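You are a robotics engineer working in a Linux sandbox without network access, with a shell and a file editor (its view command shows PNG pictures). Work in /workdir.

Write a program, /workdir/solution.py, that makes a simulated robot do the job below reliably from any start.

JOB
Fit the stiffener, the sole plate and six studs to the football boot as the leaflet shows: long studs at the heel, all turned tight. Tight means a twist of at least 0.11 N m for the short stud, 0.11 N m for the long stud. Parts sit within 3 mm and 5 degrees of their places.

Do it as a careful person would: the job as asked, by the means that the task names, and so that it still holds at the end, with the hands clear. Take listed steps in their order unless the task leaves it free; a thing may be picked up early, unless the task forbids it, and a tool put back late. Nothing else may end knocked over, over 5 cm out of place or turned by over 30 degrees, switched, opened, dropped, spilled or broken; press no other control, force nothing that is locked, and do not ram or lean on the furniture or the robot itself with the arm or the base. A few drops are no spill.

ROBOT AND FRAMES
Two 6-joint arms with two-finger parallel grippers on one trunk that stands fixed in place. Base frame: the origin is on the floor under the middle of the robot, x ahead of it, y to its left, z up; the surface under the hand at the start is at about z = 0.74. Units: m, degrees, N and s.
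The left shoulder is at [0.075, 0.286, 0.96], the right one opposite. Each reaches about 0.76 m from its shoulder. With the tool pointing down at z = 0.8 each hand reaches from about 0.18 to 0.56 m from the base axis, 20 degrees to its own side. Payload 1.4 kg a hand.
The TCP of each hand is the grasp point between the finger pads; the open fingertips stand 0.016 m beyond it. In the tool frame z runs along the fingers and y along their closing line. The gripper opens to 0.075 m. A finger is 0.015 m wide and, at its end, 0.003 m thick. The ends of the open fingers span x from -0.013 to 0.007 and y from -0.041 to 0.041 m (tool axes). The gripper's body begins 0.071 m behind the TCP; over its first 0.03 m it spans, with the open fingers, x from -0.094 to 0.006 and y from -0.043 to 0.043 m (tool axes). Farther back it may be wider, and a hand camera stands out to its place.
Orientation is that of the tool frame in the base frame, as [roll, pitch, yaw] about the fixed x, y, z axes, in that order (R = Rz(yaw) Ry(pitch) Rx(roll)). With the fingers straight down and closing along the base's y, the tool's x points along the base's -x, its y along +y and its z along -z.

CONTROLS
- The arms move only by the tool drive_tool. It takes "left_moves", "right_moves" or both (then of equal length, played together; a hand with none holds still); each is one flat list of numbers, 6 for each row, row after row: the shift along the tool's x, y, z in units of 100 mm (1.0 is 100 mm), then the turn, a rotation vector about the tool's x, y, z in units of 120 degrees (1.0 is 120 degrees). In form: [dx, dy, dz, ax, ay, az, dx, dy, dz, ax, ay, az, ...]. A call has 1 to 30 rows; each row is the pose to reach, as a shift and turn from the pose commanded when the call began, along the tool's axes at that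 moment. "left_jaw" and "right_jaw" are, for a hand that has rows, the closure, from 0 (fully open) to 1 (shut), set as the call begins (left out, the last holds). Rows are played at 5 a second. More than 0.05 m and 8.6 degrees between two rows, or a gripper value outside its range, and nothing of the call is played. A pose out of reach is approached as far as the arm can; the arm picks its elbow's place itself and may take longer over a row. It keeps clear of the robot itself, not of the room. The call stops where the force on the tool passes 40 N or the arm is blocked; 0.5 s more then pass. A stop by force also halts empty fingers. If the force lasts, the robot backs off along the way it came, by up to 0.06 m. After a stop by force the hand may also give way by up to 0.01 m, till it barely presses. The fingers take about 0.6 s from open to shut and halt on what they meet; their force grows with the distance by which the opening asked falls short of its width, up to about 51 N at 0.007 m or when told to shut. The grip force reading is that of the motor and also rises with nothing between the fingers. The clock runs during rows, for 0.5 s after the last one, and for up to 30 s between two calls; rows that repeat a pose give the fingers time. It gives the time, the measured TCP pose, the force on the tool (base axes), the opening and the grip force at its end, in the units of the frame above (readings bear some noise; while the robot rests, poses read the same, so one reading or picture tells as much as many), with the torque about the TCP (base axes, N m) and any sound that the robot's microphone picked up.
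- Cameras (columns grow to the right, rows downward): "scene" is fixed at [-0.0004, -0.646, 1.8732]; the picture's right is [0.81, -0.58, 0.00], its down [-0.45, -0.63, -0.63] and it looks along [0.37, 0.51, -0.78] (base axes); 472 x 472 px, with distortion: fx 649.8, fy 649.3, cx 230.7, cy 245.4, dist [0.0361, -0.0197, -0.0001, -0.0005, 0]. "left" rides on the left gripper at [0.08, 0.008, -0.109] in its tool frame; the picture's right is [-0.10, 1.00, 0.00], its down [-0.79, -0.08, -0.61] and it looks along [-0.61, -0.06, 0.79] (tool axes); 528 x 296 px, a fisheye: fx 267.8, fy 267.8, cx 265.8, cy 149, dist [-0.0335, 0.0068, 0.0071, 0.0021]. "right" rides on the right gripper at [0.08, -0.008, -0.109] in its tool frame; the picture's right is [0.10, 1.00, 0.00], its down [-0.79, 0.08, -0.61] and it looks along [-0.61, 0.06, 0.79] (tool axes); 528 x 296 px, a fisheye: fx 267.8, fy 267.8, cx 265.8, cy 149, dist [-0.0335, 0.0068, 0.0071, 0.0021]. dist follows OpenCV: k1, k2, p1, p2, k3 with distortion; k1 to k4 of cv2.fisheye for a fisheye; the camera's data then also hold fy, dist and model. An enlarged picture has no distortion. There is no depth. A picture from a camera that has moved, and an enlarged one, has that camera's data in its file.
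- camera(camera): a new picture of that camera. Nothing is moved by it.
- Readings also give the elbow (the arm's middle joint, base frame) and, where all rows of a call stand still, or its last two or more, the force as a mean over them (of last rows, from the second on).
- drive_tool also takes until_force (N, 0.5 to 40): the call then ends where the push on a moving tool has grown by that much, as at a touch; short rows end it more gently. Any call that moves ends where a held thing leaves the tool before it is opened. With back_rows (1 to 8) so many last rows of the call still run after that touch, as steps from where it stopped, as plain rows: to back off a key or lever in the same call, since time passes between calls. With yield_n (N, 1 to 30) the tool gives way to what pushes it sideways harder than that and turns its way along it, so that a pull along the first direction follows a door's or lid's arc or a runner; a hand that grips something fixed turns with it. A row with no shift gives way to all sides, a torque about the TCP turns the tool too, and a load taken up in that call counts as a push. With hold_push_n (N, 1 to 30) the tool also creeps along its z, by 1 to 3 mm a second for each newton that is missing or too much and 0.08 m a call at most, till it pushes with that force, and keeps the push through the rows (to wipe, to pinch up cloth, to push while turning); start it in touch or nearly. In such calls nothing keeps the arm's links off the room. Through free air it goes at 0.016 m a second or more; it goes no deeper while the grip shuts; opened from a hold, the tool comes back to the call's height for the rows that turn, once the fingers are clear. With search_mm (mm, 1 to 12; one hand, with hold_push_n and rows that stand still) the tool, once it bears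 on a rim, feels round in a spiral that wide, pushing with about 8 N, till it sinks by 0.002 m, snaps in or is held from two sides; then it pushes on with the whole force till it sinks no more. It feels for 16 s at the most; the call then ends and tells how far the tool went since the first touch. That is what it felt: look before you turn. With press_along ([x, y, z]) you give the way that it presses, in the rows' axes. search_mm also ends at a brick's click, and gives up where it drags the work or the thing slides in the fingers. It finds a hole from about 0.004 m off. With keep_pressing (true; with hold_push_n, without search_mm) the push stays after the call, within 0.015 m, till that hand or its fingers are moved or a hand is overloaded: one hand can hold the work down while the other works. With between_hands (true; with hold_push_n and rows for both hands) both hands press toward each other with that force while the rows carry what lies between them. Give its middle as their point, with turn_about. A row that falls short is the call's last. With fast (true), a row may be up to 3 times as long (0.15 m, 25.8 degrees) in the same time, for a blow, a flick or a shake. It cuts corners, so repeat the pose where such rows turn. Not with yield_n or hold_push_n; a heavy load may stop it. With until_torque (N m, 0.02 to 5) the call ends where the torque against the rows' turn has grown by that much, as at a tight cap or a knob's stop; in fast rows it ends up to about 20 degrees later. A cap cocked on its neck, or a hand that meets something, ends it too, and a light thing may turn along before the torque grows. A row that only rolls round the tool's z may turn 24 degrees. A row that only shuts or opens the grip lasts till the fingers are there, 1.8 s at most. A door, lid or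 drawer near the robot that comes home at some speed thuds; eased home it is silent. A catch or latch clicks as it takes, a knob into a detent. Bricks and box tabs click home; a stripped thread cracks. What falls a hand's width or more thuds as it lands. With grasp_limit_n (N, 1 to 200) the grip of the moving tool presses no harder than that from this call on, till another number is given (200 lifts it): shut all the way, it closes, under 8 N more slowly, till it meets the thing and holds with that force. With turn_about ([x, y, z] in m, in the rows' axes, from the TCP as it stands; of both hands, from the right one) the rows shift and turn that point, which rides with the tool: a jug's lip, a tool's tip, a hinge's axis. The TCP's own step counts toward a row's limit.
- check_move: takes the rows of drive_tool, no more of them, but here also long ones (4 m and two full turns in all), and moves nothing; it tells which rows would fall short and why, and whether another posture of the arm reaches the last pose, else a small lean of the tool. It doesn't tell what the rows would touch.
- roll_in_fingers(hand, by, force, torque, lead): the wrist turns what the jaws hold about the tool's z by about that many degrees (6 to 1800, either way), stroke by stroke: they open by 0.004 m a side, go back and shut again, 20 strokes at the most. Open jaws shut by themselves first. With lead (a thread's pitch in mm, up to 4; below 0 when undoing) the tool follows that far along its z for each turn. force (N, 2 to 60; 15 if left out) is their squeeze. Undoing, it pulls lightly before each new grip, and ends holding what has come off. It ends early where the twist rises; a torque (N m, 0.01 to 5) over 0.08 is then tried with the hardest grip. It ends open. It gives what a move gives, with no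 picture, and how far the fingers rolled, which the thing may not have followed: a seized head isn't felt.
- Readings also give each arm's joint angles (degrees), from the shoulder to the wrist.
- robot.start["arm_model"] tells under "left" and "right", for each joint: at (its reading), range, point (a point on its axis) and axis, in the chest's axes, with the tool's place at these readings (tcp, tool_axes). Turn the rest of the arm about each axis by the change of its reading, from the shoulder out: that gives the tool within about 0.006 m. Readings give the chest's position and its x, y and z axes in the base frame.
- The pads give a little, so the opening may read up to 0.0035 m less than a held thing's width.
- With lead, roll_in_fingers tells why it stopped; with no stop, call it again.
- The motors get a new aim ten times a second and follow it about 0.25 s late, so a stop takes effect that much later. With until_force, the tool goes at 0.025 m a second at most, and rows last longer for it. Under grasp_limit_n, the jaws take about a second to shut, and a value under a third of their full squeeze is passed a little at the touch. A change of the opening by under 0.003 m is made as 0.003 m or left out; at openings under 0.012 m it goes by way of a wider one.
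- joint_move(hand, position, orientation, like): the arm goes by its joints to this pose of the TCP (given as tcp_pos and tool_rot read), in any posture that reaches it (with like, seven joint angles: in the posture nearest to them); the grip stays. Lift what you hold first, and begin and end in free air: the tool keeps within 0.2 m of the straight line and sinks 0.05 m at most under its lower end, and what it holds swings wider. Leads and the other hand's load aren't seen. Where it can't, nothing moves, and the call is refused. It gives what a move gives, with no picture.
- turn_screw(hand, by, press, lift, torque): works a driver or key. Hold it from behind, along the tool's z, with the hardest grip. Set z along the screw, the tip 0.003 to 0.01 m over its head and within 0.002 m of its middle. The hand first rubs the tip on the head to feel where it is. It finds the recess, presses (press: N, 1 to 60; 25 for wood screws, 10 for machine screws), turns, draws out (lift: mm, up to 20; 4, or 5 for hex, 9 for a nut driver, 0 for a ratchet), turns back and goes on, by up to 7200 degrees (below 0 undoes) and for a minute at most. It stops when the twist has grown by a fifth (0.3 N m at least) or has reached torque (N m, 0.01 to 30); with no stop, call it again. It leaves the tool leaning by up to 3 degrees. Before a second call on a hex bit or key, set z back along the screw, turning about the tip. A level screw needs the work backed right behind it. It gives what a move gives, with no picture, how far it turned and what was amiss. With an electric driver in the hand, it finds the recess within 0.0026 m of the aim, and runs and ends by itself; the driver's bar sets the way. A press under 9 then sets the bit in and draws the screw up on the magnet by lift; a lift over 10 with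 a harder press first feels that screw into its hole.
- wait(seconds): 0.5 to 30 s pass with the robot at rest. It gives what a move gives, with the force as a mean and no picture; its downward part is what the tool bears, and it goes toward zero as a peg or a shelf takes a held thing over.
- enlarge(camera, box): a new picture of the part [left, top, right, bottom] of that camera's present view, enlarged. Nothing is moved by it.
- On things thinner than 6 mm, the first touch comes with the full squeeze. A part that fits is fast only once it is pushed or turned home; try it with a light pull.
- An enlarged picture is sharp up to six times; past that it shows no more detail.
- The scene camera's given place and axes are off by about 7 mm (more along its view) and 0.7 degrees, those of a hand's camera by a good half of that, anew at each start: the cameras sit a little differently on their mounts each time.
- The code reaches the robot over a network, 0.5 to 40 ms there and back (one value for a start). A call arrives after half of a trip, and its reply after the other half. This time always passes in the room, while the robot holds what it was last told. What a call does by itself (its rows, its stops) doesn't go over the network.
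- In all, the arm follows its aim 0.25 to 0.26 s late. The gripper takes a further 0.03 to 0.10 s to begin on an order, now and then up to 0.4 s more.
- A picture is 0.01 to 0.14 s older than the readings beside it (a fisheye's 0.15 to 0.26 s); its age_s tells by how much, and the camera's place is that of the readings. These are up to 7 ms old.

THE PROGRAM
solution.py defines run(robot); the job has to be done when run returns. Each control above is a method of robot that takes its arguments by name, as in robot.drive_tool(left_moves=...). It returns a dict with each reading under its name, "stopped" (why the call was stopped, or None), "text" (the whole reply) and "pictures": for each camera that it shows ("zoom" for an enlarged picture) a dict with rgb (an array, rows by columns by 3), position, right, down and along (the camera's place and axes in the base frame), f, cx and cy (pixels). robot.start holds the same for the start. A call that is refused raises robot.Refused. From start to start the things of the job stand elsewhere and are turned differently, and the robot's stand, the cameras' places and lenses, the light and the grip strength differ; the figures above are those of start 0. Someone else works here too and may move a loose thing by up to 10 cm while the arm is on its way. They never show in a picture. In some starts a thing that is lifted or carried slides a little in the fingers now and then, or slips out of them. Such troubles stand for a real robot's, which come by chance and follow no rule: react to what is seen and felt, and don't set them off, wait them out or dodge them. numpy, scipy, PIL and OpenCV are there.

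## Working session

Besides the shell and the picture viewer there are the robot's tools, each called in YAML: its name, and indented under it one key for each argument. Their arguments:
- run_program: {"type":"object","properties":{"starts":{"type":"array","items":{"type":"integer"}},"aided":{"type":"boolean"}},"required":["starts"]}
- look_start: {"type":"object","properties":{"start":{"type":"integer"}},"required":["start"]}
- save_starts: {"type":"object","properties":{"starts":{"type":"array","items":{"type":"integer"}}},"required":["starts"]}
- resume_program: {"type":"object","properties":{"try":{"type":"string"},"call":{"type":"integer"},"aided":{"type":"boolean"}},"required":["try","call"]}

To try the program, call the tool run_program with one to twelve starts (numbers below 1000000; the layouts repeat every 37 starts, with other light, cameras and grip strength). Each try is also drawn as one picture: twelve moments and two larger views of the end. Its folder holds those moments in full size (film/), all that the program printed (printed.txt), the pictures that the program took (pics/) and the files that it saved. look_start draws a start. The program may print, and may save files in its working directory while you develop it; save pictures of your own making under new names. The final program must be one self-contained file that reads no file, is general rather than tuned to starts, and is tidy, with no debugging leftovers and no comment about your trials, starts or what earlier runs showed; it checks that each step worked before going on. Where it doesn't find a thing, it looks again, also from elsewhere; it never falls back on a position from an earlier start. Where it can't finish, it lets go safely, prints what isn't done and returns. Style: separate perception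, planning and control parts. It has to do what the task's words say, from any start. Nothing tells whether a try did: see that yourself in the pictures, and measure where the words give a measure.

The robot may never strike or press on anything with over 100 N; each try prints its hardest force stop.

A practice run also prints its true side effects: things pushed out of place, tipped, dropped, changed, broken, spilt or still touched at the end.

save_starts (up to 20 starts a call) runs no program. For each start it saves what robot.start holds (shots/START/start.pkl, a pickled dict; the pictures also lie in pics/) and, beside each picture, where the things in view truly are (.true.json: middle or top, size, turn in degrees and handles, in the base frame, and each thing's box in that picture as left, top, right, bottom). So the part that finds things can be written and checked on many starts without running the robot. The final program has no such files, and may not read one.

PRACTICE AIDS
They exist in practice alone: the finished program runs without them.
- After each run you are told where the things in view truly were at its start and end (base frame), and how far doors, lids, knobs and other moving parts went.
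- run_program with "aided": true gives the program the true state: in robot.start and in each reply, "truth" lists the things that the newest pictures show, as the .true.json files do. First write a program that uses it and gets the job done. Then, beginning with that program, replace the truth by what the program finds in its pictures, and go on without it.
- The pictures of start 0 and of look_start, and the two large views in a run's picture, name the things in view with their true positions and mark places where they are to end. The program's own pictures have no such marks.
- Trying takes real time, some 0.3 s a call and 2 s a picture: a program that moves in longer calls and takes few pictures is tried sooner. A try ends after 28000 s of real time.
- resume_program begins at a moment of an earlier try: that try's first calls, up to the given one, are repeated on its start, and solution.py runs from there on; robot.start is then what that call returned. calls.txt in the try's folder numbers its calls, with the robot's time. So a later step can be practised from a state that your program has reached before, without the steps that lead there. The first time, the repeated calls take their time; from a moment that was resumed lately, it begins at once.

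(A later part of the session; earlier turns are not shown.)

```bash
cd /workdir && cat src/f_job.py
```

```text
# ====================================================================== the job

# What a hand carries: its pose in the hand, the tool's pose when it was taken, and the heading to set it with.
Load = namedtuple("Load", "held origin heading")


class Job:
    def __init__(self, robot):
        self.robot = robot
        self.left, self.right = Arm(robot, "left"), Arm(robot, "right")
        self.block, self.stock, self.fitted = None, {}, []
        self.last_seen = {STIFFENER.name: BASE["left"] + [0.54, 0, 0], PLATE.name: BASE["left"] + [0.38, 0, 0],
                          STUD_BLOCK.name: BASE["right"] + [0.4, 0.05, 0], BOOT.name: np.array([0.5, 0, SOLE_Z])}
        self.load, self.started = None, None

    def other(self, arm):
        return self.left if arm is self.right else self.right

    def seen_by(self, arm, frame):
        """A pose known to the other arm, in this arm's terms; the boot is their common ground."""
        return arm.boot @ inverse(self.other(arm).boot) @ frame

    def other_hand(self, arm):
        other = self.other(arm)
        return [solid.moved(self.seen_by(arm, other.tool)) for solid in gripper_solids(other.gap)]

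    def park(self, arm):
        outward = np.sign(BASE[arm.side][1])
        arm.travel(within_reach(arm.side, 15 * outward, 0.28, 1.0, 0, 10))

    # ---- finding things

    def spot(self, arm, thing, centre, half):
        """Looks for a thing round a place from where the camera is now."""
        unsure = 1.0 if len(arm.calibration.records) > 3 else 4.0
        for _, guess in likely_poses(arm.picture(), arm.camera, arm.blockers(), thing, centre, half):
            views = arm.close_ups(thing, guess, 25 * MM)
            sighting = arm.locate(views, thing.model, guess, (10, 10, 4 * unsure, 0.7 * unsure, 0.7 * unsure, 5), 18, 6)
            for _ in range(2):
                if sighting.support < 0.7:
                    sighting = arm.locate(views, thing.model, sighting.pose, (10, 10, 2 * unsure, unsure, unsure, 5), 8, 2)
            note(arm, views, "spot " + thing.name, thing.model, sighting)
            if sighting.support > 0.45 and sighting.count > 25:
                return sighting.pose
        return None

    def find(self, arm, thing):
        """Looks for a thing from one place after another, first round the place where it was last seen."""
        near = self.last_seen[thing.name]
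        places = [BASE[arm.side] + rot_z(angle) @ [distance, 0, 0]
                  for angle in (0, -30, 30) for distance in (0.42, 0.58, 0.28)]
        for place in [near] + sorted(places, key=lambda place: norm(place[:2] - near[:2])):
            target = np.array([*place[:2], thing.level])
            height = 0.36 if thing is BOOT else 0.42
            arm.travel(overlook(arm.side, arm.calibration.mount(), target, height), gap=0.075)
            frame = self.spot(arm, thing, target, 0.36)
            if frame is not None:
                self.last_seen[thing.name] = frame[:3, 3]
                return frame
        raise Trouble("the %s is not to be seen" % thing.name)

    # ---- getting to know the arms

    def seat_camera(self, arm):
        """Finds from the fingertips where the camera sits on the hand."""
        views = [arm.close_up([carry(arm.tool, [0, side * arm.gap / 2, 8 * MM])], 15 * MM) for side in (-1, 1)]
        model, seat = finger_model(arm.gap), inverse(arm.calibration.mount())
        facing = pose(position=carry(seat, FINGER_CORNER))
        frame = slide(views, facing, placed(model, inverse(facing) @ seat), [], 11) @ inverse(facing) @ seat
        sighting = align(views, frame, model, [], (6, 6, 6, 0.5, 0.5, 0.5), (4, 3, 2, 1.3, 0.8, 0.5))
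        log("fingers", sighting.support)
        if sighting.support > 0.7:
            arm.calibration.add_fingers(sighting)
        return sighting.support > 0.7

    def calibrate(self, arm):
        """Looks at the boot from many postures to learn how the arm's readings err."""
        outward = np.sign(BASE[arm.side][1])
        for angle in (15, 0, 30):
            arm.travel(within_reach(arm.side, angle * outward, 0.28, 1.0, 0, angle / 3), gap=0.075)
            if self.seat_camera(arm):
                break
        else:
            raise Trouble("the %s camera doesn't see its fingers" % arm.side)
        boot = self.find(arm, BOOT)
        for inward, aside, height, swing, pitch in (
                (0.09, 0.03, 0.09, 0, 28), (0.05, 0.05, 0.06, 45, 33), (0.05, 0.05, 0.06, -45, 33),
                (0, 0, 0.04, -30, 46), (0, 0, 0.04, 30, 46), (0, 0.08, 0.04, 0, 40), (0.01, -0.06, 0.04, 0, 48),
                (0.07, 0.04, 0.07, 20, 25), (0.02, 0.05, 0.03, -20, 38), (0.03, 0.0, 0.04, 10, 42)):
            place = np.array([boot[0, 3] - inward, boot[1, 3] + aside * outward, SOLE_Z + height])
            angle, distance = polar(arm.side, corner_pose(place, 0, 0))[:2]
            arm.move(within_reach(arm.side, angle, distance, place[2], swing, pitch, 4))
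            new = len(arm.calibration.records) < 3
            views = arm.close_ups(BOOT, boot, (15 if new else 5) * MM)
            sighting = arm.locate(views, boot_model, boot, (10, 10, 10, 4, 4, 4), 25 if new else 8, 4 if new else 1)
            for _ in range(2):
                if sighting.support < 0.75:
                    sighting = arm.locate(views, boot_model, sighting.pose, (10, 10, 10, 4, 4, 4), 15, 2)
            note(arm, views, "calibrate", boot_model, sighting)
            if sighting.support > 0.55:
                arm.calibration.add_boot(arm.q, arm.load, arm.slack,
                                         sighting._replace(pose=inverse(arm.camera) @ sighting.pose))
                boot = arm.boot
        log("calibration", arm.calibration.values, "misfit", np.sqrt(np.mean(arm.calibration._misfit(arm.calibration.values)[34:] ** 2)), arm.lag)
        if len(arm.calibration.records) < 5:
            raise Trouble("the %s camera doesn't see the boot well" % arm.side)
        self.park(arm)

    # ---- the stiffener and the plate

    def refit(self, arm, thing, frame, reach_mm=6, turn=2, spread=(4, 4, 1.5, 0.4, 0.4, 3)):
        views = arm.close_ups(thing, frame, (6 + reach_mm) * MM)
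        sighting = arm.locate(views, thing.model, frame, spread, reach_mm, turn)
        note(arm, views, thing.name, thing.model, sighting)
        if sighting.support < 0.55:
            raise Trouble("the %s is not where it was" % thing.name)
        return sighting.pose

    def rake(self, arm, part):
        """Draws a far stiffener nearer by one end."""
        first, last = raking_poses(arm.side, part)
        arm.travel(backed_off(arm.side, first, 0.035), gap=0.0)
        first, last = raking_poses(arm.side, self.refit(arm, STIFFENER, part, 12, 5))
        arm.move(backed_off(arm.side, first, 0.018), pace=0.3)
        arm.settle(first, within=1.5, degrees=3)
        arm.move(*[shift(*(last - first)[:3, 3] * share) @ first for share in (0.25, 0.5, 0.75, 1)], pace=0.2)
        arm.move(shift(z=0.03) @ last)

    def take(self, arm, thing, part, plan, width):
        """Grips a part that lies on the table and lifts it."""
        tool, gap = plan
        grip = inverse(part) @ tool
        arm.travel(backed_off(arm.side, tool, 0.035), gap=gap)
        part = self.refit(arm, thing, part, 14, 4, (5, 5, 4, 0.4, 0.4, 3))
        arm.move(shift(z=0.009) @ part @ grip, pace=0.3)
        for _ in range(3):
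            arm.settle(part @ grip, within=0.8, degrees=2, tries=6)
            part = self.refit(arm, thing, part, 3, 1)
            if not arm.correction(part @ grip, FINGER_CORNER, 1.5, 1.2, 3).any():
                break
        arm.grip(0.0, 200, rows=6)
        log("gap", arm.gap)
        if not width - 4 * MM < arm.gap < width + 1.5 * MM:
            arm.withdraw(gap, 0.03)
            raise Trouble("the fingers missed the %s" % thing.name)
        tool = arm.tool
        part = level(corner_of(tool), wrap(heading_of(tool) - yaw_of(part), 90)) @ shift(*-corner_of(tool)) @ part
        if abs(wrap(heading_of(tool) - yaw_of(part))) > 90 and thing.period == 180:
            part = part @ pose(rot_z(180))
        self.load = Load(inverse(tool) @ part, tool, None)
        arm.move(*[within_reach(arm.side, *(polar(arm.side, tool) + [0, 0, height, 0, 0]), -2)
                   for height in (0.015, 0.04)], pace=0.3)

    def check_hold(self, arm, thing):
        """Sees how the part lies in the hand, where it may have slid."""
        part = self.refit(arm, thing, arm.tool @ self.load.held, 10, 4, (5, 5, 3, 3, 3, 3))
        log("hold", offset(self.load.held, inverse(arm.tool) @ part))
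        self.load = self.load._replace(held=inverse(arm.tool) @ part)
        return self.load.held

    def watch_boot(self, watcher, target, heading, elevation, tools):
        """Stations the other arm's camera beside the poses of the hand at work."""
        watcher.travel(watching_pose(watcher.side, watcher.calibration.mount(), carry(watcher.boot, target),
                                     heading, elevation, [self.seen_by(watcher, tool) for tool in tools]), gap=0.075)
        watcher.relax()

    def sight_boot(self, arm, model=boot_model, solids=()):
        views = arm.close_ups(BOOT, arm.boot, 4 * MM)
        sighting = arm.locate(views, model, arm.boot, (2, 2, 2, 0.5, 0.5, 0.5), 4, 0, solids)
        note(arm, views, "boot", model, sighting)
        return sighting

    def sight_part(self, arm, thing, boot, guess, reach_mm, solids=()):
        """Where a part is on the boot, as this camera sees it."""
        views = arm.close_ups(thing, boot.pose @ guess, (6 + reach_mm) * MM)
        sighting = arm.locate(views, thing.model, boot.pose @ guess, (4, 4, 3, 1.5, 1.5, 2), reach_mm, 1, solids)
        note(arm, views, thing.name, thing.model, sighting)
        if sighting.support < 0.35:
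            raise Trouble("the %s is not to be seen over the boot" % thing.name)
        return relative(sighting, boot, arm.camera[:3, 3], 0.002)

    def sight_laying(self, thing, boot, guess):
        """Where a part is on the boot. The left camera helps with the stiffener; the plate hides the boot from it."""
        sightings = [self.sight_part(self.right, thing, boot, guess, 3, self.other_hand(self.right))]
        if thing is STIFFENER:
            own = self.sight_boot(self.left, solids=[solid.moved(self.left.boot @ guess) for solid in (FLANGE, RIB)])
            sightings.append(self.sight_part(self.left, thing, own, sightings[0].pose, 0))
        log("   sightings", [offset(guess, s.pose) for s in sightings])
        return fused(sightings)

    def lay(self, thing, seat, hover, heading, degrees):
        """Brings the held part to its seat on the boot, as the other arm's camera guides it, and lets it go."""
        arm, held = self.left, self.check_hold(self.left, thing)
        goal = arm.boot @ seat @ inverse(held)
        self.watch_boot(self.right, seat[:3, 3], heading, 38, [goal, shift(z=0.07) @ goal])
        boot = self.sight_boot(self.right, boot_model if thing is STIFFENER else stiffened_boot_model)
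        arm.travel(backed_off(arm.side, goal, 0.035), pace=0.6)
        held = self.check_hold(arm, thing)
        point, goal = held[:3, 3], arm.boot @ seat @ inverse(held)
        for attempt in range(4):
            arm.move(backed_off(arm.side, goal, hover + 0.008), pace=0.3)
            for _ in range(6):
                arm.settle(level_as(backed_off(arm.side, goal, hover), arm.tool, point, 1.5), point, 0.4, 1.5, degrees, tries=5)
                where = self.sight_laying(thing, boot, seat @ inverse(goal @ held) @ arm.tool @ held)
                log("lay", offset(seat, where))
                goal = arm.tool @ held @ inverse(where) @ seat @ inverse(held)
                if not arm.correction(level_as(backed_off(arm.side, goal, hover), arm.tool, point, 2.2), point, 0.7, 2.5, 1.4 * degrees).any():
                    break
            arm.lower((inverse(seat) @ where)[2, 3] + 0.003)
            arm.press(3)
            where = self.sight_laying(thing, boot, seat @ inverse(goal @ held) @ arm.tool @ held)
            log("pressed", offset(seat, where))
            if is_seated(inverse(seat) @ where):
                break
            goal = arm.tool @ held @ inverse(where) @ seat @ inverse(held)
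            arm.lower(-hover)
        else:
            raise Trouble("the %s doesn't go home" % thing.name)
        arm.withdraw(arm.gap + 0.02, 0.035)
        self.load = None
        where = self.sight_laying(thing, boot, where)
        log("let go", offset(seat, where))
        if not is_seated(inverse(seat) @ where):
            raise Trouble("the %s has left its seat" % thing.name)

    def fit_stiffener(self):
        arm = self.left
        for _ in range(4):
            if self.load:
                break
            part = self.find(arm, STIFFENER)
            plan = rib_grasp(arm.side, part, arm.boot)
            if plan:
                self.take(arm, STIFFENER, part, plan, 11.4 * MM)
            else:
                self.rake(arm, part)
        if not self.load:
            raise Trouble("the stiffener stays out of reach")
        self.lay(STIFFENER, shift(*POCKET), 6 * MM, 25, 0.7)

    def fit_plate(self):
        arm = self.left
        if not self.load:
            part = self.find(arm, PLATE)
            self.take(arm, PLATE, part, lug_grasp(arm.side, part, arm.boot), 40 * MM)
        self.lay(PLATE, np.eye(4), 14 * MM, 55, 0.4)

    # ---- the studs

    def survey_block(self):
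        arm = self.right
        self.block = self.find(arm, STUD_BLOCK)
        self.stock = stock_in(arm.close_ups(STUD_BLOCK, self.block)[0], inverse(arm.camera) @ self.block)
        log("stock", self.stock)

    def sight_stud_in_block(self, seat, reach_mm, turn):
        thing = STUD_BLOCK._replace(model=stocked_block_model(self.stock))
        self.block = self.refit(self.right, thing, self.block, reach_mm, turn, (5, 5, 4, 0.5, 0.5, 3))
        return self.block @ shift(*BLOCK_SEATS[seat], BLOCK_TOP)

    def take_stud(self, hole):
        """Takes the nearest stud of the right kind from the block."""
        arm, heel = self.right, HOLE_IS_HEEL[hole]
        if self.block is None:
            self.survey_block()
        places = {seat: carry(self.block, [*BLOCK_SEATS[seat], BLOCK_TOP]) for seat in self.stock if self.stock[seat] == heel}
        if not places:
            raise Trouble("no %s stud is left in the block" % ("long" if heel else "short"))
        seat = min(places, key=lambda seat: norm(places[seat] - BASE[arm.side]))
        arm.travel(backed_off(arm.side, corner_pose(places[seat], bearing(arm.side, places[seat]), 38), 0.05), gap=0.034)
        stud = self.sight_stud_in_block(seat, 14, 4)
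        views = [arm.close_up([carry(stud, [0, 0, 6 * MM])], 14 * MM)]
        close = arm.locate(views, stud_model(heel, hexagon=False), stud, (1, 1, 1, 0.2, 0.2, 0.01)).pose
        turn = pose(rot_z(hexagon_turn(views, inverse(arm.camera) @ close, heel, arm.blockers())))
        note(arm, views, "hex", stud_model(heel), Sighting(close @ turn, 0, 0, 0))
        pitch, heading, setting = stud_transfer(arm.side, stud @ turn, arm.boot @ stud_seat(hole), arm.boot)
        log("transfer", seat, pitch, heading, setting, "hex", yaw_of(turn))
        goal = corner_pose(carry(stud, [0, 0, STUD_GRIP_Z]), heading, pitch)
        arm.move(shift(z=0.03) @ goal, shift(z=0.012) @ goal, backed_off(arm.side, goal, 0.006), pace=0.4)
        for _ in range(5):
            stud = self.sight_stud_in_block(seat, 3, 1)
            goal = corner_pose(carry(stud, [0, 0, STUD_GRIP_Z]), heading, pitch)
            log("approach", offset(level(corner_of(goal), heading), level(corner_of(arm.tool), heading_of(arm.tool))), pitch_of(arm.tool))
            if not arm.correction(goal, FINGER_CORNER, 1.1, 0.8, 3).any():
                break
            arm.settle(goal, within=0.8, height=0.6, degrees=3, tries=6)
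        arm.grip(0.0, 200, rows=6)
        log("gap", arm.gap)
        if abs(arm.gap - STUD_FLATS + 0.5 * MM) > 0.9 * MM:
            arm.withdraw(0.034, 0.03)
            raise Trouble("the fingers didn't get a stud by its flats")
        tool = arm.tool
        aside = (corner_of(tool) - stud[:3, 3]) @ tool[:3, 1]
        self.load = Load(inverse(tool) @ level(stud[:3, 3] + aside * tool[:3, 1], heading_of(tool)), tool, setting)
        del self.stock[seat]
        arm.move(*[shift(z=height) @ tool for height in (0.01, 0.02, 0.04)], pace=0.3)

    def sight_stud(self, arm, hole, guess, reach_mm=3, spread=(1, 1, 1, 1.5, 1.5, 4)):
        """Where a stud is on the boot, as this camera sees it beside the plate's washers, and where the boot is."""
        heel = HOLE_IS_HEEL[hole]
        near = HOLES[HOLE_IS_HEEL == heel]
        hidden = self.other_hand(arm) + studs_at([(arm.boot @ stud_seat(k), HOLE_IS_HEEL[k]) for k in self.fitted])
        views = [arm.close_up(carry(arm.boot, np.vstack([at_height(near, PLATE_TOP), guess[:3, 3] + 6 * MM * UP])), 15 * MM)]
        plate = arm.locate(views, plate_model, arm.boot, (2, 2, 2, 0.4, 0.4, 0.4), 4, 0,
                           hidden + studs_at([(arm.boot @ guess, heel)]), False)
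        stud = arm.locate(views, stud_model(heel, thread=True), plate.pose @ guess, spread, reach_mm, 0, hidden, False)
        note(arm, views, "stud", together(stud_model(heel), placed(plate_model, inverse(stud.pose) @ plate.pose)), stud)
        log("      plate %.2f %d" % (plate.support, plate.count), offset(arm.boot, plate.pose), offset(stud_seat(hole), inverse(plate.pose) @ stud.pose))
        return relative(stud, plate, arm.camera[:3, 3], 0.03), plate.pose

    def aim_stud(self, hole):
        """Brings the held stud's tip over the hole, as both cameras see it; gives its height above the insert."""
        arm, held, tip = self.right, self.load.held, np.array([0, 0, -THREAD_LENGTH])
        for _ in range(7):
            guess = inverse(arm.boot) @ arm.tool @ held
            where = fused([self.sight_stud(eye, hole, guess)[0] for eye in (arm, self.left)])
            miss = np.r_[HOLES[hole], INSERT_TOP] - carry(where, tip)
            log("hover", "miss", miss * 1e3, offset(stud_seat(hole), where), "model", offset(stud_seat(hole), guess))
            goal = backed_off(arm.side, shift(*(arm.boot[:3, :3] @ miss)) @ arm.tool, 0.004)
            if not arm.correction(goal, carry(held, tip), 0.45, 2.0, 3).any():
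                break
            arm.settle(goal, carry(held, tip), 0.3, 1.5, 3, tries=5)
        return -miss[2]

    def start_stud(self, hole):
        """Sets the held stud into its thread, tries it with a light pull and lets it go."""
        arm, held = self.right, self.load.held
        upright = level((arm.boot @ stud_seat(hole))[:3, 3], self.load.heading) @ inverse(held)
        arm.travel(backed_off(arm.side, upright, 0.035), pace=0.6)
        for _ in range(4):
            arm.move(backed_off(arm.side, shift(z=0.005) @ upright, 0.007), pace=0.3)
            arm.lower(self.aim_stud(hole) + 0.003)
            arm.press(4)
            log("pressed", "model", offset(stud_seat(hole), inverse(arm.boot) @ arm.tool @ held))
            arm.swing(arm.tool, (arm.tool @ held)[:3, 3], 0, -FIRST_TURN, 4)
            arm.relax()
            height = corner_of(arm.tool)[2]
            arm.lower(-0.007)
            log("pulled", (corner_of(arm.tool)[2] - height) * 1e3)
            if corner_of(arm.tool)[2] - height < 0.003:
                self.load, self.started = None, heading_of(arm.tool) - yaw_of(arm.boot)
                return arm.withdraw(0.03, 0.025)
        raise Trouble("a stud doesn't take in its thread")

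    def stud_height(self, arm, hole, height):
        """How high a started stud stands over the plate, and its seat as this arm finds it."""
        seat = stud_seat(hole)
        stud, boot = self.sight_stud(arm, hole, seat @ level(height * UP, self.started), 2, (0.3, 0.3, 1, 0.3, 0.3, 4))
        log("standing", offset(seat, stud.pose), height * 1e3)
        return float(np.clip((inverse(seat) @ stud.pose)[2, 3], 0, 3.5 * MM)), (boot @ seat)[:3, 3]

    def screw_home(self, arm, hole):
        """Runs a started stud in, stroke by stroke, and turns it tight."""
        seat = (arm.boot @ stud_seat(hole))[:3, 3]
        pitch, low = stroke_plan(arm.side, seat)
        heading = low + 10 + (self.started + yaw_of(arm.boot) - low - 10) % STROKE
        above = backed_off(arm.side, corner_pose(seat, heading, pitch), 0.028)
        if norm(corner_of(arm.tool) - corner_of(above)) > 0.02:
            arm.travel(above, gap=0.03)
        else:
            arm.move(above, pace=0.5, gap=0.03)
        height, seat = self.stud_height(arm, hole, 3 * MM)
        goal = corner_pose(seat + (height + TURNING_GRIP_Z) * UP, heading, pitch)
        arm.move(backed_off(arm.side, goal, 0.003), pace=0.3)
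        arm.settle(goal, within=1.5, height=1.2, degrees=3, tries=5)
        wrench = Wrench(arm, pitch, low, heading)
        for stroke in range(45):
            if stroke % 7 == 1:
                height, seat = self.stud_height(arm, hole, height)
            place = seat + (height + TURNING_GRIP_Z) * UP
            tight = wrench.stroke(place, wary=height < 1.2 * MM)
            self.started = heading_of(arm.tool) - yaw_of(arm.boot)
            if tight:
                arm.withdraw(0.03, 0.025)
                if self.stud_height(arm, hole, 0.0)[0] > 1.2 * MM:
                    raise Trouble("a stud is tight before it is down")
                return
            wrench.go_back(place)
            height = max(0.0, height - STROKE / 360 * THREAD_PITCH)
        raise Trouble("a stud doesn't get tight")

    def fit_stud(self, hole):
        arm = self.right
        if self.started is None:
            seat = arm.boot @ stud_seat(hole)
            ahead = bearing(arm.side, seat[:3, 3])
            self.watch_boot(self.left, stud_seat(hole)[:3, 3], -60, 27, [
                corner_pose(carry(seat, [0, 0, z]), ahead + swing, 40) for swing in (-35, 0, 35) for z in (0, 0.05)])
            if not self.load:
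                self.take_stud(hole)
            checkpoint("held%d" % hole, self.robot, self)
            self.start_stud(hole)
            checkpoint("started%d" % hole, self.robot, self)
        if HOLE_IS_HEEL[hole]:
            self.park(arm)
            arm = self.left
        self.screw_home(arm, hole)
        self.fitted.append(hole)
        self.started = None

    # ---- the whole

    def prepare(self):
        self.park(self.right)
        for arm in (self.left, self.right):
            if len(arm.calibration.records) < 5:
                self.calibrate(arm)

    def steps(self):
        studs = [("the %s stud no. %d" % ("long" if HOLE_IS_HEEL[hole] else "short", count + 1), partial(self.fit_stud, hole))
                 for count, hole in enumerate(STUD_ORDER)]
        return [("finding the boot", self.prepare), ("the stiffener", self.fit_stiffener),
                ("the sole plate", self.fit_plate)] + studs

    def recover(self):
        """Brings both hands clear after a trouble; a part that is still held stays in its hand."""
        self.block = None
        if not (self.left.holds or self.right.holds) or self.started is not None:
            self.load = None
        for arm in sorted((self.left, self.right), key=lambda arm: corner_of(arm.tool)[2]):
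            if not (self.load and arm.holds):
                arm.grip(min(0.075, arm.gap + 0.018))
            self.park(arm)

    def put_back(self):
        """Lays what is still held where it was taken."""
        for arm in (self.left, self.right):
            if self.load and arm.holds:
                arm.travel(backed_off(arm.side, self.load.origin, 0.012), pace=0.6)
                arm.settle(self.load.origin)
                arm.withdraw(arm.gap + 0.018, 0.035)

    def finish(self):
        for step in (self.put_back, partial(self.park, self.left), partial(self.park, self.right)):
            self.succeeds(step, 1)

    def succeeds(self, step, tries):
        for attempt in range(tries):
            try:
                if attempt:
                    self.recover()
                step()
                return True
            except (Trouble, self.robot.Refused) as trouble:
                print("Trouble: %s." % trouble)
                snapshot(self)
        return False

    def carry_out(self, first=0):
        steps = self.steps()[first:]
        while steps and self.succeeds(steps[0][1], 4):
            steps.pop(0)
            checkpoint("step%d" % (9 - len(steps)), self.robot, self)
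        self.finish()
        print("Not done: %s." % ", ".join(name for name, _ in steps) if steps else "All parts are fitted and tight.")
```

```bash
cd /workdir && cat src/c_perception.py
```

```text
# ====================================================================== perception
# A model is a function of the eye's place (in the thing's frame) that lists the thing's edges.
# The shade of an edge is higher on its inner side, to the left of its tangents.

Edge = namedtuple("Edge", "points tangents shade weight")
Sighting = namedtuple("Sighting", "pose information support count")


def _log(rgb, channel):
    return 60 * np.log(rgb[..., channel] + 20)


def shade_green(rgb):
    return _log(rgb, 1)


def shade_white(rgb):
    return _log(rgb, 0)


def shade_dark(rgb):
    return -0.75 * (_log(rgb, 0) + _log(rgb, 1))


def shade_red(rgb):
    return _log(rgb, 0) - _log(rgb, 1)


def shade_orange(rgb):
    return 1.5 * (_log(rgb, 0) - _log(rgb, 1))


def shade_brass(rgb):
    return 2 * (_log(rgb, 1) - _log(rgb, 2))


def shade_blue(rgb):
    return 1.5 * (_log(rgb, 2) - _log(rgb, 1)) + 0.5 * (rgb[..., 2] - rgb[..., 1])


def shade_steel(rgb):
    return _log(rgb, 2)


def shade_wood(rgb):
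    return _log(rgb, 0) - _log(rgb, 2)


def _above(value, threshold, width):
    return np.clip((value - threshold) / width + 0.5, 0, 1)


def is_red(rgb):
    return _above(shade_red(rgb), 30, 12) * _above(shade_wood(rgb), 25, 12)


def is_blue(rgb):
    return _above(_log(rgb, 2) - _log(rgb, 1), 21, 8) * _above(-shade_wood(rgb), 35, 16) * _above(rgb[..., 2], 70, 30)


def is_white(rgb):
    return _above(shade_red(rgb), -11, 8) * _above(-shade_wood(rgb), -12, 6) * _above(rgb[..., 1], 135, 50)


def is_wood(rgb):
    return _above(shade_wood(rgb), 7, 8) * _above(-shade_red(rgb), -34, 10) * _above(rgb[..., 0], 100, 40)


def joined(parts, shade, weight):
    return Edge(np.vstack([p[0] for p in parts]), np.vstack([p[1] for p in parts]), shade, weight)


def only(contour, keep):
    return contour[0][keep], contour[1][keep]


def boot_model(eye, pocket=True):
    rim = along_contour(at_height(SOLE_OUTLINE, 0), 6 * MM)
    inserts = [INSERT.moved(shift(*hole)).outline(eye, 2 * MM) for hole in HOLES]
    edges = [Edge(*only(rim, ~faces_eye(*rim, eye)), shade_red, 0.3), joined(inserts, shade_brass, 0.6)]
    if pocket:
        floor = along_contour(rounded_box(45.2, 12.95, 0.1, 0) * MM + POCKET, 3 * MM)
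        lip = along_contour(rounded_box(46.1, 14.15, 0.1, 2) * MM + POCKET, 3 * MM)

        def inside(points, z, half):
            spot = points + (eye - points) * ((z - points[:, 2]) / (eye[2] - points[:, 2]))[:, None]
            return (np.abs(spot - POCKET)[:, :2] < np.array(half) * MM).all(1)

        edges.append(joined([only(floor, inside(floor[0], 0, (46.1, 14.15))),
                             only(lip, inside(lip[0], POCKET[2], (45.2, 12.95)))], shade_green, 1.0))
    return edges


def stiffener_model(eye):
    return [joined([FLANGE.outline(eye, 2 * MM, [RIB]), RIB.outline(eye, 2 * MM, [FLANGE])], shade_blue, 1.0)]


def stiffened_boot_model(eye):
    return unhidden(boot_model(eye, pocket=False), eye, [RIB.moved(shift(*POCKET))])


def plate_model(eye):
    rim = along_contour(at_height(PLATE_OUTLINE, 4.6 * MM), 5 * MM)
    rim = only(rim, ~faces_eye(*rim, eye))
    slot = along_contour(rounded_box(37.6, 6.95, 2, 4.6) * MM + [POCKET[0], 0, 0], 4 * MM)
    slot = only(slot, faces_eye(*slot, eye))
    washers = [along_contour(ring(11 * MM, PLATE_TOP, 72, hole), 3 * MM) for hole in HOLES]
    edges = [Edge(*rim, shade_white, 0.3), Edge(*slot, shade_dark, 0.1), joined(washers, shade_dark, 1.0)]
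    return unhidden(edges, eye, LUGS)


def block_model(eye):
    return [Edge(*BLOCK.outline(eye, 4 * MM), shade_wood, 1.0)]


def stud_model(heel, hexagon=True, thread=False):
    flange, prism, tip = stud_solids(heel)
    shade = shade_dark if heel else shade_orange

    def model(eye):
        foot = tip.outline(eye, 1.2 * MM)
        near = (foot[0][:, 2] < tip.corners[:, 2].min() + 0.1 * MM)
        edges = [Edge(*flange.outline(eye, 1.2 * MM, [prism, tip] + [STUD_THREAD] * thread), shade, 1.0),
                 Edge(*only(foot, near), shade_steel, 0.4)]
        if hexagon:
            edges.append(Edge(*prism.outline(eye, 1.0 * MM, [flange, tip]), shade, 1.0))
        return edges

    return model


def finger_model(gap):
    lines = [((4.5, 0.1, 15.86), (-4, 0.1, 15.86), 8), ((-7, 0.1, 14.18), (-19.5, 0.1, 0.18), 8),
             ((5.5, 6.66, -5), (5.5, 3.46, 13), 10), ((5.9, 2.1, 15.5), (5.9, 1.4, 15.5), 4)]
    parts = []
    for side in (-1, 1):
        for start, end, count in lines:
            points = np.linspace(start, end, count) * MM + [0, gap / 2, 0]
            tangent = np.subtract(end, start) / norm(np.subtract(end, start))
            parts.append((points * [1, side, 1], np.tile(tangent * [side, 1, side], (count, 1))))
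    return lambda eye: [joined(parts, shade_dark, 1.0)]


def placed(model, frame):
    """The model as a part, at that frame, of a larger thing."""
    back = inverse(frame)
    return lambda eye: [Edge(carry(frame, e.points), e.tangents @ frame[:3, :3].T, e.shade, e.weight)
                        for e in model(carry(back, eye))]


def together(*models):
    return lambda eye: [edge for model in models for edge in model(eye)]


def unhidden(edges, eye, solids):
    result = []
    for edge in edges:
        seen = np.ones(len(edge.points), bool)
        for solid in solids:
            seen &= ~solid.meets_rays(eye, edge.points, 0.5 * MM, reach=0.995)
        if seen.any():
            result.append(Edge(edge.points[seen], edge.tangents[seen], edge.shade, edge.weight))
    return result


def studs_at(frames):
    """The bodies of studs, given as pairs of a frame and whether the stud is a long one."""
    return [solid.moved(frame) for frame, heel in frames for solid in stud_solids(heel)]


def stocked_block_model(stock):
    """The block with its studs; stock tells for each filled seat whether the stud is a long one."""
    studs = [(shift(*BLOCK_SEATS[seat], BLOCK_TOP), heel) for seat, heel in stock.items()]
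    bodies = [studs_at([stud]) for stud in studs]
    models = [placed(stud_model(heel, hexagon=False), frame) for frame, heel in studs] + [block_model]
    return lambda eye: [edge for k, model in enumerate(models)
                        for edge in unhidden(model(eye), eye, sum(bodies[:k] + bodies[k + 1:], []))]


# A thing is found by its colour within its outline, at that height over its frame, but for the marks.
Thing = namedtuple("Thing", "name model colour outline marks level height period")
_POCKET_MARK = rounded_box(45, 13, 1, 0) * MM + POCKET
BOOT = Thing("boot", boot_model, is_red, at_height(SOLE_OUTLINE, 0), [_POCKET_MARK], SOLE_Z, 0.0, 360)
STIFFENER = Thing("stiffener", stiffener_model, is_blue, rounded_box(45, 14, 4, 5) * MM, [], TABLE_Z, 5 * MM, 180)
PLATE = Thing("sole plate", plate_model, is_white, at_height(PLATE_OUTLINE, PLATE_TOP),
              [ring(9 * MM, 0, 12, hole) for hole in HOLES] + [rounded_box(36, 6, 1, 0) * MM + POCKET],
              TABLE_Z, PLATE_TOP, 360)
STUD_BLOCK = Thing("stud block", block_model, is_wood, rounded_box(75, 50, 1, 18) * MM, [], TABLE_Z, BLOCK_TOP, 180)


class View:
    """A picture with its lens."""

    def __init__(self, picture):
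        self.rgb = picture["rgb"].astype(np.float32)
        self.focal = np.array([picture["f"], picture.get("fy", picture["f"])])
        self.centre = np.array([picture["cx"], picture["cy"]]) - 0.5
        self.fisheye = picture["dist"] if picture.get("model") == "fisheye" else None
        self.size = np.array(self.rgb.shape[1::-1])

    def pixels(self, points):
        """Where points of the camera's frame lie in the picture."""
        if self.fisheye is None:
            return points[..., :2] / np.maximum(points[..., 2:], 1e-3) * self.focal + self.centre
        off = np.linalg.norm(points[..., :2], axis=-1, keepdims=True) + 1e-12
        angle = np.arctan2(off, points[..., 2:])
        bent = angle * np.polyval(np.r_[self.fisheye[::-1], 1], np.minimum(angle, 1.3) ** 2)
        return points[..., :2] / off * bent * self.focal + self.centre

    def pixels_per_mm(self, points):
        depth = points[:, 2] if self.fisheye is None else np.linalg.norm(points, axis=1)
        return self.focal[0] * MM / np.maximum(depth, 0.05)

    def shows(self, pixels):
        return ((pixels > 2) & (pixels < self.size - 3)).all(-1)

    def project(self, frame, edge):
        """An edge's points in view, their pixels, outward normals and scale."""
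        points = carry(frame, edge.points)
        pixels = self.pixels(points)
        ahead = self.pixels(carry(frame, edge.points + edge.tangents * 1e-4)) - pixels
        normals = ahead[:, ::-1] * [-1, 1] / (np.linalg.norm(ahead, axis=1, keepdims=True) + 1e-12)
        seen = self.shows(pixels) & (points[:, 2] > 0.02)
        return edge.points[seen], pixels[seen], normals[seen], self.pixels_per_mm(points[seen])


def sample(image, pixels):
    pixels = pixels.astype(np.float32)
    return cv2.remap(image, pixels[..., 0], pixels[..., 1], cv2.INTER_LINEAR, borderMode=cv2.BORDER_REPLICATE)


def nearest_steps(view, shade, pixels, normals, reach):
    """Seeks along each normal, up to reach pixels, the place where the shade falls."""
    way = np.arange(-int(reach.max() + 5), int(reach.max() + 5) + 0.1, 0.5)
    line = pixels[:, None] + normals[:, None] * way[:, None]
    beside = normals[:, None, ::-1] * [1, -1]
    profile = shade(sum(sample(view.rgb, line + k * beside) for k in (-1, 0, 1)) / 3)
    fall = -2 * gaussian_filter1d(profile, 2, order=1, axis=1, mode="nearest")
    peak = np.zeros(fall.shape, bool)
    peak[:, 1:-1] = (fall[:, 1:-1] >= fall[:, :-2]) & (fall[:, 1:-1] > fall[:, 2:])
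    merit = np.where(peak & (np.abs(way) <= reach[:, None]), fall * np.exp(-0.5 * (way / reach[:, None]) ** 2), 0)
    best, rows = np.clip(merit.argmax(1), 1, len(way) - 2), np.arange(len(pixels))
    before, at, after = fall[rows, best - 1], fall[rows, best], fall[rows, best + 1]
    offset = way[best] + 0.25 * (before - after) / np.minimum(before - 2 * at + after, -1e-6)
    return pixels + normals * offset[:, None], (merit[rows, best] > 0) & (at > 2.0)


def visible_edges(model, frame, blockers):
    back = inverse(frame)
    return unhidden(model(back[:3, 3]), back[:3, 3], [solid.moved(back) for solid in blockers])


def slide(views, frame, model, blockers, reach_mm, turn=0.0):
    """Shifts the thing in its own plane, and turns it, to where its edges meet the picture's."""
    edges = visible_edges(model, frame, blockers)
    if not edges:
        return frame
    step = max(0.6, reach_mm / 9)
    ticks = np.arange(-round(reach_mm / step), round(reach_mm / step) + 1) * step * MM
    grid = np.array([(x, y, 0) for x in ticks for y in ticks])
    arm = max(np.linalg.norm(edge.points[:, :2], axis=1).max() for edge in edges)
    count = int(np.ceil(np.radians(turn) * arm / (1.5 * step * MM)))
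    yaws = np.linspace(-turn, turn, 2 * count + 1) if count else [0.0]
    score = np.zeros((len(yaws), len(grid)))
    for view in views:
        blur = max(1.0, 0.6 * step * view.pixels_per_mm(frame[None, :3, 3])[0])
        slopes = {}
        for edge in edges:
            if edge.shade not in slopes:
                smooth = cv2.GaussianBlur(edge.shade(view.rgb), (0, 0), blur)
                slopes[edge.shade] = np.dstack(np.gradient(smooth * blur)[::-1])
            for k, yaw in enumerate(yaws):
                points, _, normals, _ = view.project(frame @ pose(rot_z(yaw)), edge)
                if len(points):
                    pixels = view.pixels(carry(frame, grid[:, None] + points @ rot_z(yaw).T))
                    fall = -(sample(slopes[edge.shade], pixels) * normals).sum(-1)
                    score[k] += np.sqrt(edge.weight) * (np.clip(fall, -2, 8) * view.shows(pixels)).sum(1)
    k, j = np.unravel_index(score.argmax(), score.shape)
    return frame @ level(grid[j], yaws[k])


def slide_across(views, frame, model, blockers, reach_mm):
    """Shifts the thing across the line of sight to where its edges meet the picture's."""
    ahead = frame[:3, 3] / norm(frame[:3, 3])
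    right = np.cross([0, 1, 0], ahead) / norm(np.cross([0, 1, 0], ahead))
    facing = pose(np.array([right, np.cross(ahead, right), ahead]).T, frame[:3, 3])
    within = inverse(facing) @ frame
    return slide(views, facing, placed(model, within), blockers, reach_mm) @ within


def align(views, frame, model, blockers, spread, reaches=(3, 2, 1.3, 0.8, 0.6)):
    """Fits the thing's pose in the camera's frame; spread says how far (mm, degrees) it may be from frame."""
    prior = np.diag(1 / np.r_[np.array(spread[:3]) * MM, np.radians(spread[3:])] ** 2)
    guess = inverse(frame)
    for reach in reaches:
        matches, sought = [], 0
        for edge in visible_edges(model, frame, blockers):
            for view in views:
                points, pixels, normals, scale = view.project(frame, edge)
                sought += len(points)
                if len(points):
                    found, good = nearest_steps(view, edge.shade, pixels, normals, np.clip(reach * scale, 1.5, 60))
                    weights = edge.weight * np.minimum(1, scale[good] / 3) ** 2
                    matches.append((view, points[good], found[good], normals[good] / scale[good, None], weights))
        if sum(len(match[1]) for match in matches) < 6:
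            return Sighting(frame, prior, 0.0, 0)

        def misfit(trial):
            return np.concatenate([((view.pixels(carry(trial, points)) - found) * normals).sum(1)
                                   for view, points, found, normals, _ in matches])

        weights = np.concatenate([match[4] for match in matches]) / max(0.25, 0.4 * reach) ** 2
        for _ in range(3):
            errors = misfit(frame)
            slope = np.array([misfit(frame @ from_twist(d)) - errors for d in np.eye(6) * 1e-6]).T / 1e-6
            robust = weights / (1 + (errors / max(0.2, 0.4 * reach)) ** 2) ** 2
            information = slope.T @ (slope * robust[:, None])
            pull = slope.T @ (robust * errors) + prior @ to_twist(guess @ frame)
            frame = frame @ from_twist(-np.linalg.solve(information + prior, pull))
    close = int((np.abs(misfit(frame)) < 0.4).sum())
    return Sighting(frame, information + prior, close / sought, close)


def hexagon_turn(views, frame, heel, blockers):
    """The turn about its axis at which a stud's hexagon fits the pictures best."""
    flange, prism, tip = stud_solids(heel)
    shade = shade_dark if heel else shade_orange
    angles = np.arange(0, 60, 2.5)
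    score = np.zeros(len(angles))
    for view in views:
        blur = max(1.0, 0.2 * view.pixels_per_mm(frame[None, :3, 3])[0])
        slopes = np.dstack(np.gradient(cv2.GaussianBlur(shade(view.rgb), (0, 0), blur) * blur)[::-1])
        for k, angle in enumerate(angles):
            turned = frame @ pose(rot_z(angle))
            model = lambda eye: [Edge(*prism.outline(eye, 0.4 * MM, [flange, tip]), shade, 1.0)]
            for edge in visible_edges(model, turned, blockers):
                _, pixels, normals, _ = view.project(turned, edge)
                if len(pixels):
                    score[k] += np.clip(-(sample(slopes, pixels[None])[0] * normals).sum(1), 0, 10).sum()
    return angles[score.argmax()]


def stock_in(view, frame):
    """Which seats of the block hold a stud, and whether it is a long, dark one."""
    eye, stock = inverse(frame)[:3, 3], {}
    for seat, place in enumerate(at_height(BLOCK_SEATS, BLOCK_TOP)):
        toward = np.degrees(np.arctan2(*(eye - place)[1::-1]))
        stud, wood = (np.median(sample(view.rgb, view.pixels(carry(frame, place + np.array(
            [rot_z(toward + turn) @ [radius, 0, z] for turn in range(-40, 41, 10)]) * MM))[None])[0], 0)
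            for radius, z in ((7.5, 3.5), (15, 0)))
        if shade_wood(stud) - shade_wood(wood) > 28:
            stock[seat] = False
        elif shade_white(stud) - shade_white(wood) < -45:
            stock[seat] = True
    return stock


def stencil(thing, yaw, cell):
    """Weights that are positive on the thing and negative round it and on its marks."""
    half = int((np.linalg.norm(thing.outline[:, :2], axis=1).max() + 16 * MM) / cell)

    def filled(polygons):
        image = np.zeros((2 * half + 1, 2 * half + 1), np.uint8)
        for polygon in polygons:
            corners = ((polygon @ rot_z(yaw).T)[:, 1::-1] / cell + half) * 16
            cv2.fillPoly(image, [corners.round().astype(np.int32)], 1, shift=4)
        return image

    body, marks = filled([thing.outline]), filled(thing.marks)
    round_it = cv2.dilate(body, np.ones((3, 3), np.uint8), iterations=int(14 * MM / cell)) - body
    share = 0.4 * bool(thing.marks)
    inside = body & ~marks
    return (inside / inside.sum() - (1 - share) * round_it / round_it.sum()
            - share * marks / max(1, marks.sum())).astype(np.float32)


def likely_poses(view, camera, blockers, thing, centre, half, count=3, cell=3 * MM):
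    """The best matches of the thing's colour and outline in a square of the plane in which it lies."""
    ticks = np.arange(-half, half, cell)
    grid = np.stack(np.meshgrid(centre[0] + ticks, centre[1] + ticks, [thing.level + thing.height], indexing="ij"), -1)
    points = carry(inverse(camera), grid[:, :, 0])
    pixels = view.pixels(points)
    seen = view.shows(pixels) & (points[..., 2] > 0.03)
    for solid in blockers:
        seen[seen] &= ~solid.meets_rays(np.zeros(3), points[seen], 2 * MM)
    mask = np.where(seen, thing.colour(sample(view.rgb, pixels)), 0.25).astype(np.float32)
    yaws = np.arange(0, thing.period, 5.0)
    scores = np.array([cv2.filter2D(mask - 0.25, -1, stencil(thing, yaw, cell), borderType=cv2.BORDER_CONSTANT)
                       for yaw in yaws])
    found = []
    for _ in range(count):
        k, i, j = np.unravel_index(scores.argmax(), scores.shape)
        if scores[k, i, j] < 0.3:
            break
        found.append((float(scores[k, i, j]), level([*grid[i, j, 0, :2], thing.level], yaws[k])))
        near = int(40 * MM / cell)
        scores[np.abs(wrap(yaws - yaws[k], thing.period)) <= 90, max(0, i - near):i + near, max(0, j - near):j + near] = 0
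    return found


def relative(part, base, eye, depth_error):
    """The part's sighting in the frame of the base's, both seen from the eye, with the doubts of both."""
    back = inverse(part.pose) @ base.pose
    turn, lever = back[:3, :3], np.cross(np.eye(3), back[:3, 3])
    transfer = np.block([[turn, lever @ turn], [np.zeros((3, 3)), turn]])
    ray = np.r_[carry(inverse(part.pose), eye) * depth_error, 0, 0, 0]
    spread = (np.linalg.inv(part.information) + transfer @ np.linalg.inv(base.information) @ transfer.T
              + np.outer(ray, ray) + np.diag(np.r_[[0.1 * MM] * 3, np.radians([0.1] * 3)] ** 2))
    return part._replace(pose=inverse(back), information=np.linalg.inv(spread))


def fused(sightings):
    """One pose from sightings of the same thing in the same frame."""
    first = sightings[0].pose
    pull = sum(s.information @ to_twist(inverse(first) @ s.pose) for s in sightings)
    return first @ from_twist(np.linalg.solve(sum(s.information for s in sightings) + np.eye(6), pull))
```

```bash
cd /workdir && cat brief.sh lib.py ov.py an17.py t4.py; ls runs | tail -8
```

```text
#!/bin/bash
# brief.sh run [from_t to_t]
d=$(ls -d runs/$1* | tail -1)
grep -v -E "back c|turned c|calibrate|^  File|^    [a-z~^ ]*[(~^]|^$|      plate [01]|[rl] stud \[|sightings" $d/printed.txt | awk -v a=${2:-0} -v b=${3:-99999} '{ if ($1+0>0) t=$1+0; if (t>=a && t<=b) print }' | sed -E 's/ F \[.*//; s/ lag \[[^]]*\]//' | cut -c1-${W:-170}
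import glob,pickle,io,base64
exec(''.join(open(f).read() for f in sorted(glob.glob('/workdir/src/[a-z]_*.py'))+['/workdir/dbg.py']))
def load_ck(path):
    class U(pickle.Unpickler):
        def persistent_load(self, p):
            return None if p in('robot','big') else globals()[p[2:]]
    return U(open(path,'rb')).load()[0]
def load_moves(path):
    out=[]
    with open(path,'rb') as f:
        while True:
            try: out.append(pickle.load(f))
            except EOFError: return out

def rundir(d): return d if os.path.isdir(d) else sorted(glob.glob('/workdir/runs/%s*'%d))[-1]
def load_notes(d):
    out=load_moves(rundir(d)+'/notes.pkl')
    for n in out:
        vs=[]
        for v in n['views']:
            w=View.__new__(View); w.__dict__.update(v); w.rgb=cv2.imdecode(v['rgb'],1).astype(np.float32); vs.append(w)
        n['views']=vs
        n['blockers']=[s.moved(inverse(n['camera'])@n['tool']) for s in gripper_solids(n['gap'])]
        n['local']=inverse(n['camera'])@n['frame']
    return out
def overlay(view,frame,model,blockers=(),sc=1):
    im=cv2.resize(view.rgb.astype(np.uint8),None,fx=sc,fy=sc,interpolation=cv2.INTER_CUBIC)
    for e in visible_edges(model,frame,blockers):
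        for p in view.project(frame,e)[1]: cv2.circle(im,tuple(int(round(((v+.5)*sc-.5)*16)) for v in p),14,(0,255,0),-1,cv2.LINE_AA,4)
    return im[::-1,::-1]
import sys,glob,cv2,os
from pm import sheet
d=sys.argv[1]; d=d if os.path.isdir(d) else sorted(glob.glob('runs/%s*'%d))[-1]
F=sorted(glob.glob(d+'/o*%s*.jpg'%(sys.argv[2] if len(sys.argv)>2 else '')))
if len(sys.argv)>3: F=eval('F[%s]'%sys.argv[3])
cols=int(sys.argv[4]) if len(sys.argv)>4 else 4
ims=[cv2.imread(f)[...,::-1] for f in F]
sheet(ims,'v/a.png',cols,min(1.5,2000/cols/max(i.shape[1] for i in ims)),[os.path.basename(f)[1:-4] for f in F]); print(len(F))
from lib import *
import sys
M=load_moves(rundir(sys.argv[1])+'/moves.pkl')
t0,t1=float(sys.argv[2]),float(sys.argv[3])
prev={}
for m in M:
    c=corner_of(forward(m['side'],m['joints']))*1e3
    if t0<=m['t']<=t1:
        d=m['aims']-m['q0']; k=np.abs(d).argmax(0); peak=d[k,np.arange(6)]
        print('%5.0f %s n%2d'%(m['t'],m['side'][0],len(m['aims'])),'peak',peak,'dq',m['q']-m['q0'],'lag',m['aims'][-1]-m['q'],'dc',c-prev.get(m['side'],c),'q',m['q'].round(0))
    prev[m['side']]=c
from lib import *
boot=level([.531,0,SOLE_Z],-90)
L=pickle.load(open('layouts.pkl','rb'))
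rng=np.random.default_rng(0)
for moved in (0,.1):
  for pitch in (30,35,40,45,50):
    E=[];R=[]
    for s,l in L.items():
        if 'stud block' not in l: continue
        b=l['stud block']; a=rng.uniform(0,360)
        B=level(np.array([*b['centre'][:2],TABLE_Z])+rot_z(a)[:,0]*moved,b['yaw'])
        if moved and abs(B[1,3])<.2: continue
        for seat in BLOCK_SEATS:
            t=stud_grasp('right',B@shift(*seat,BLOCK_TOP)@pose(rot_z(30)),pitch,boot)
            E.append(min(ease_at('right',t),ease_at('right',shift(z=.04)@t)));R.append(room_beside_boot(t,.032,boot)*1e3)
    print(moved,pitch,len(E),np.percentile(np.maximum(E,-99),[0,2,5,20,50]).round(1),np.percentile(R,[0,2,5,20]).round(1))
027_start1
028_start1
029_start1
030_start1
031_start0
031_start6
031_start8
031_start9
```

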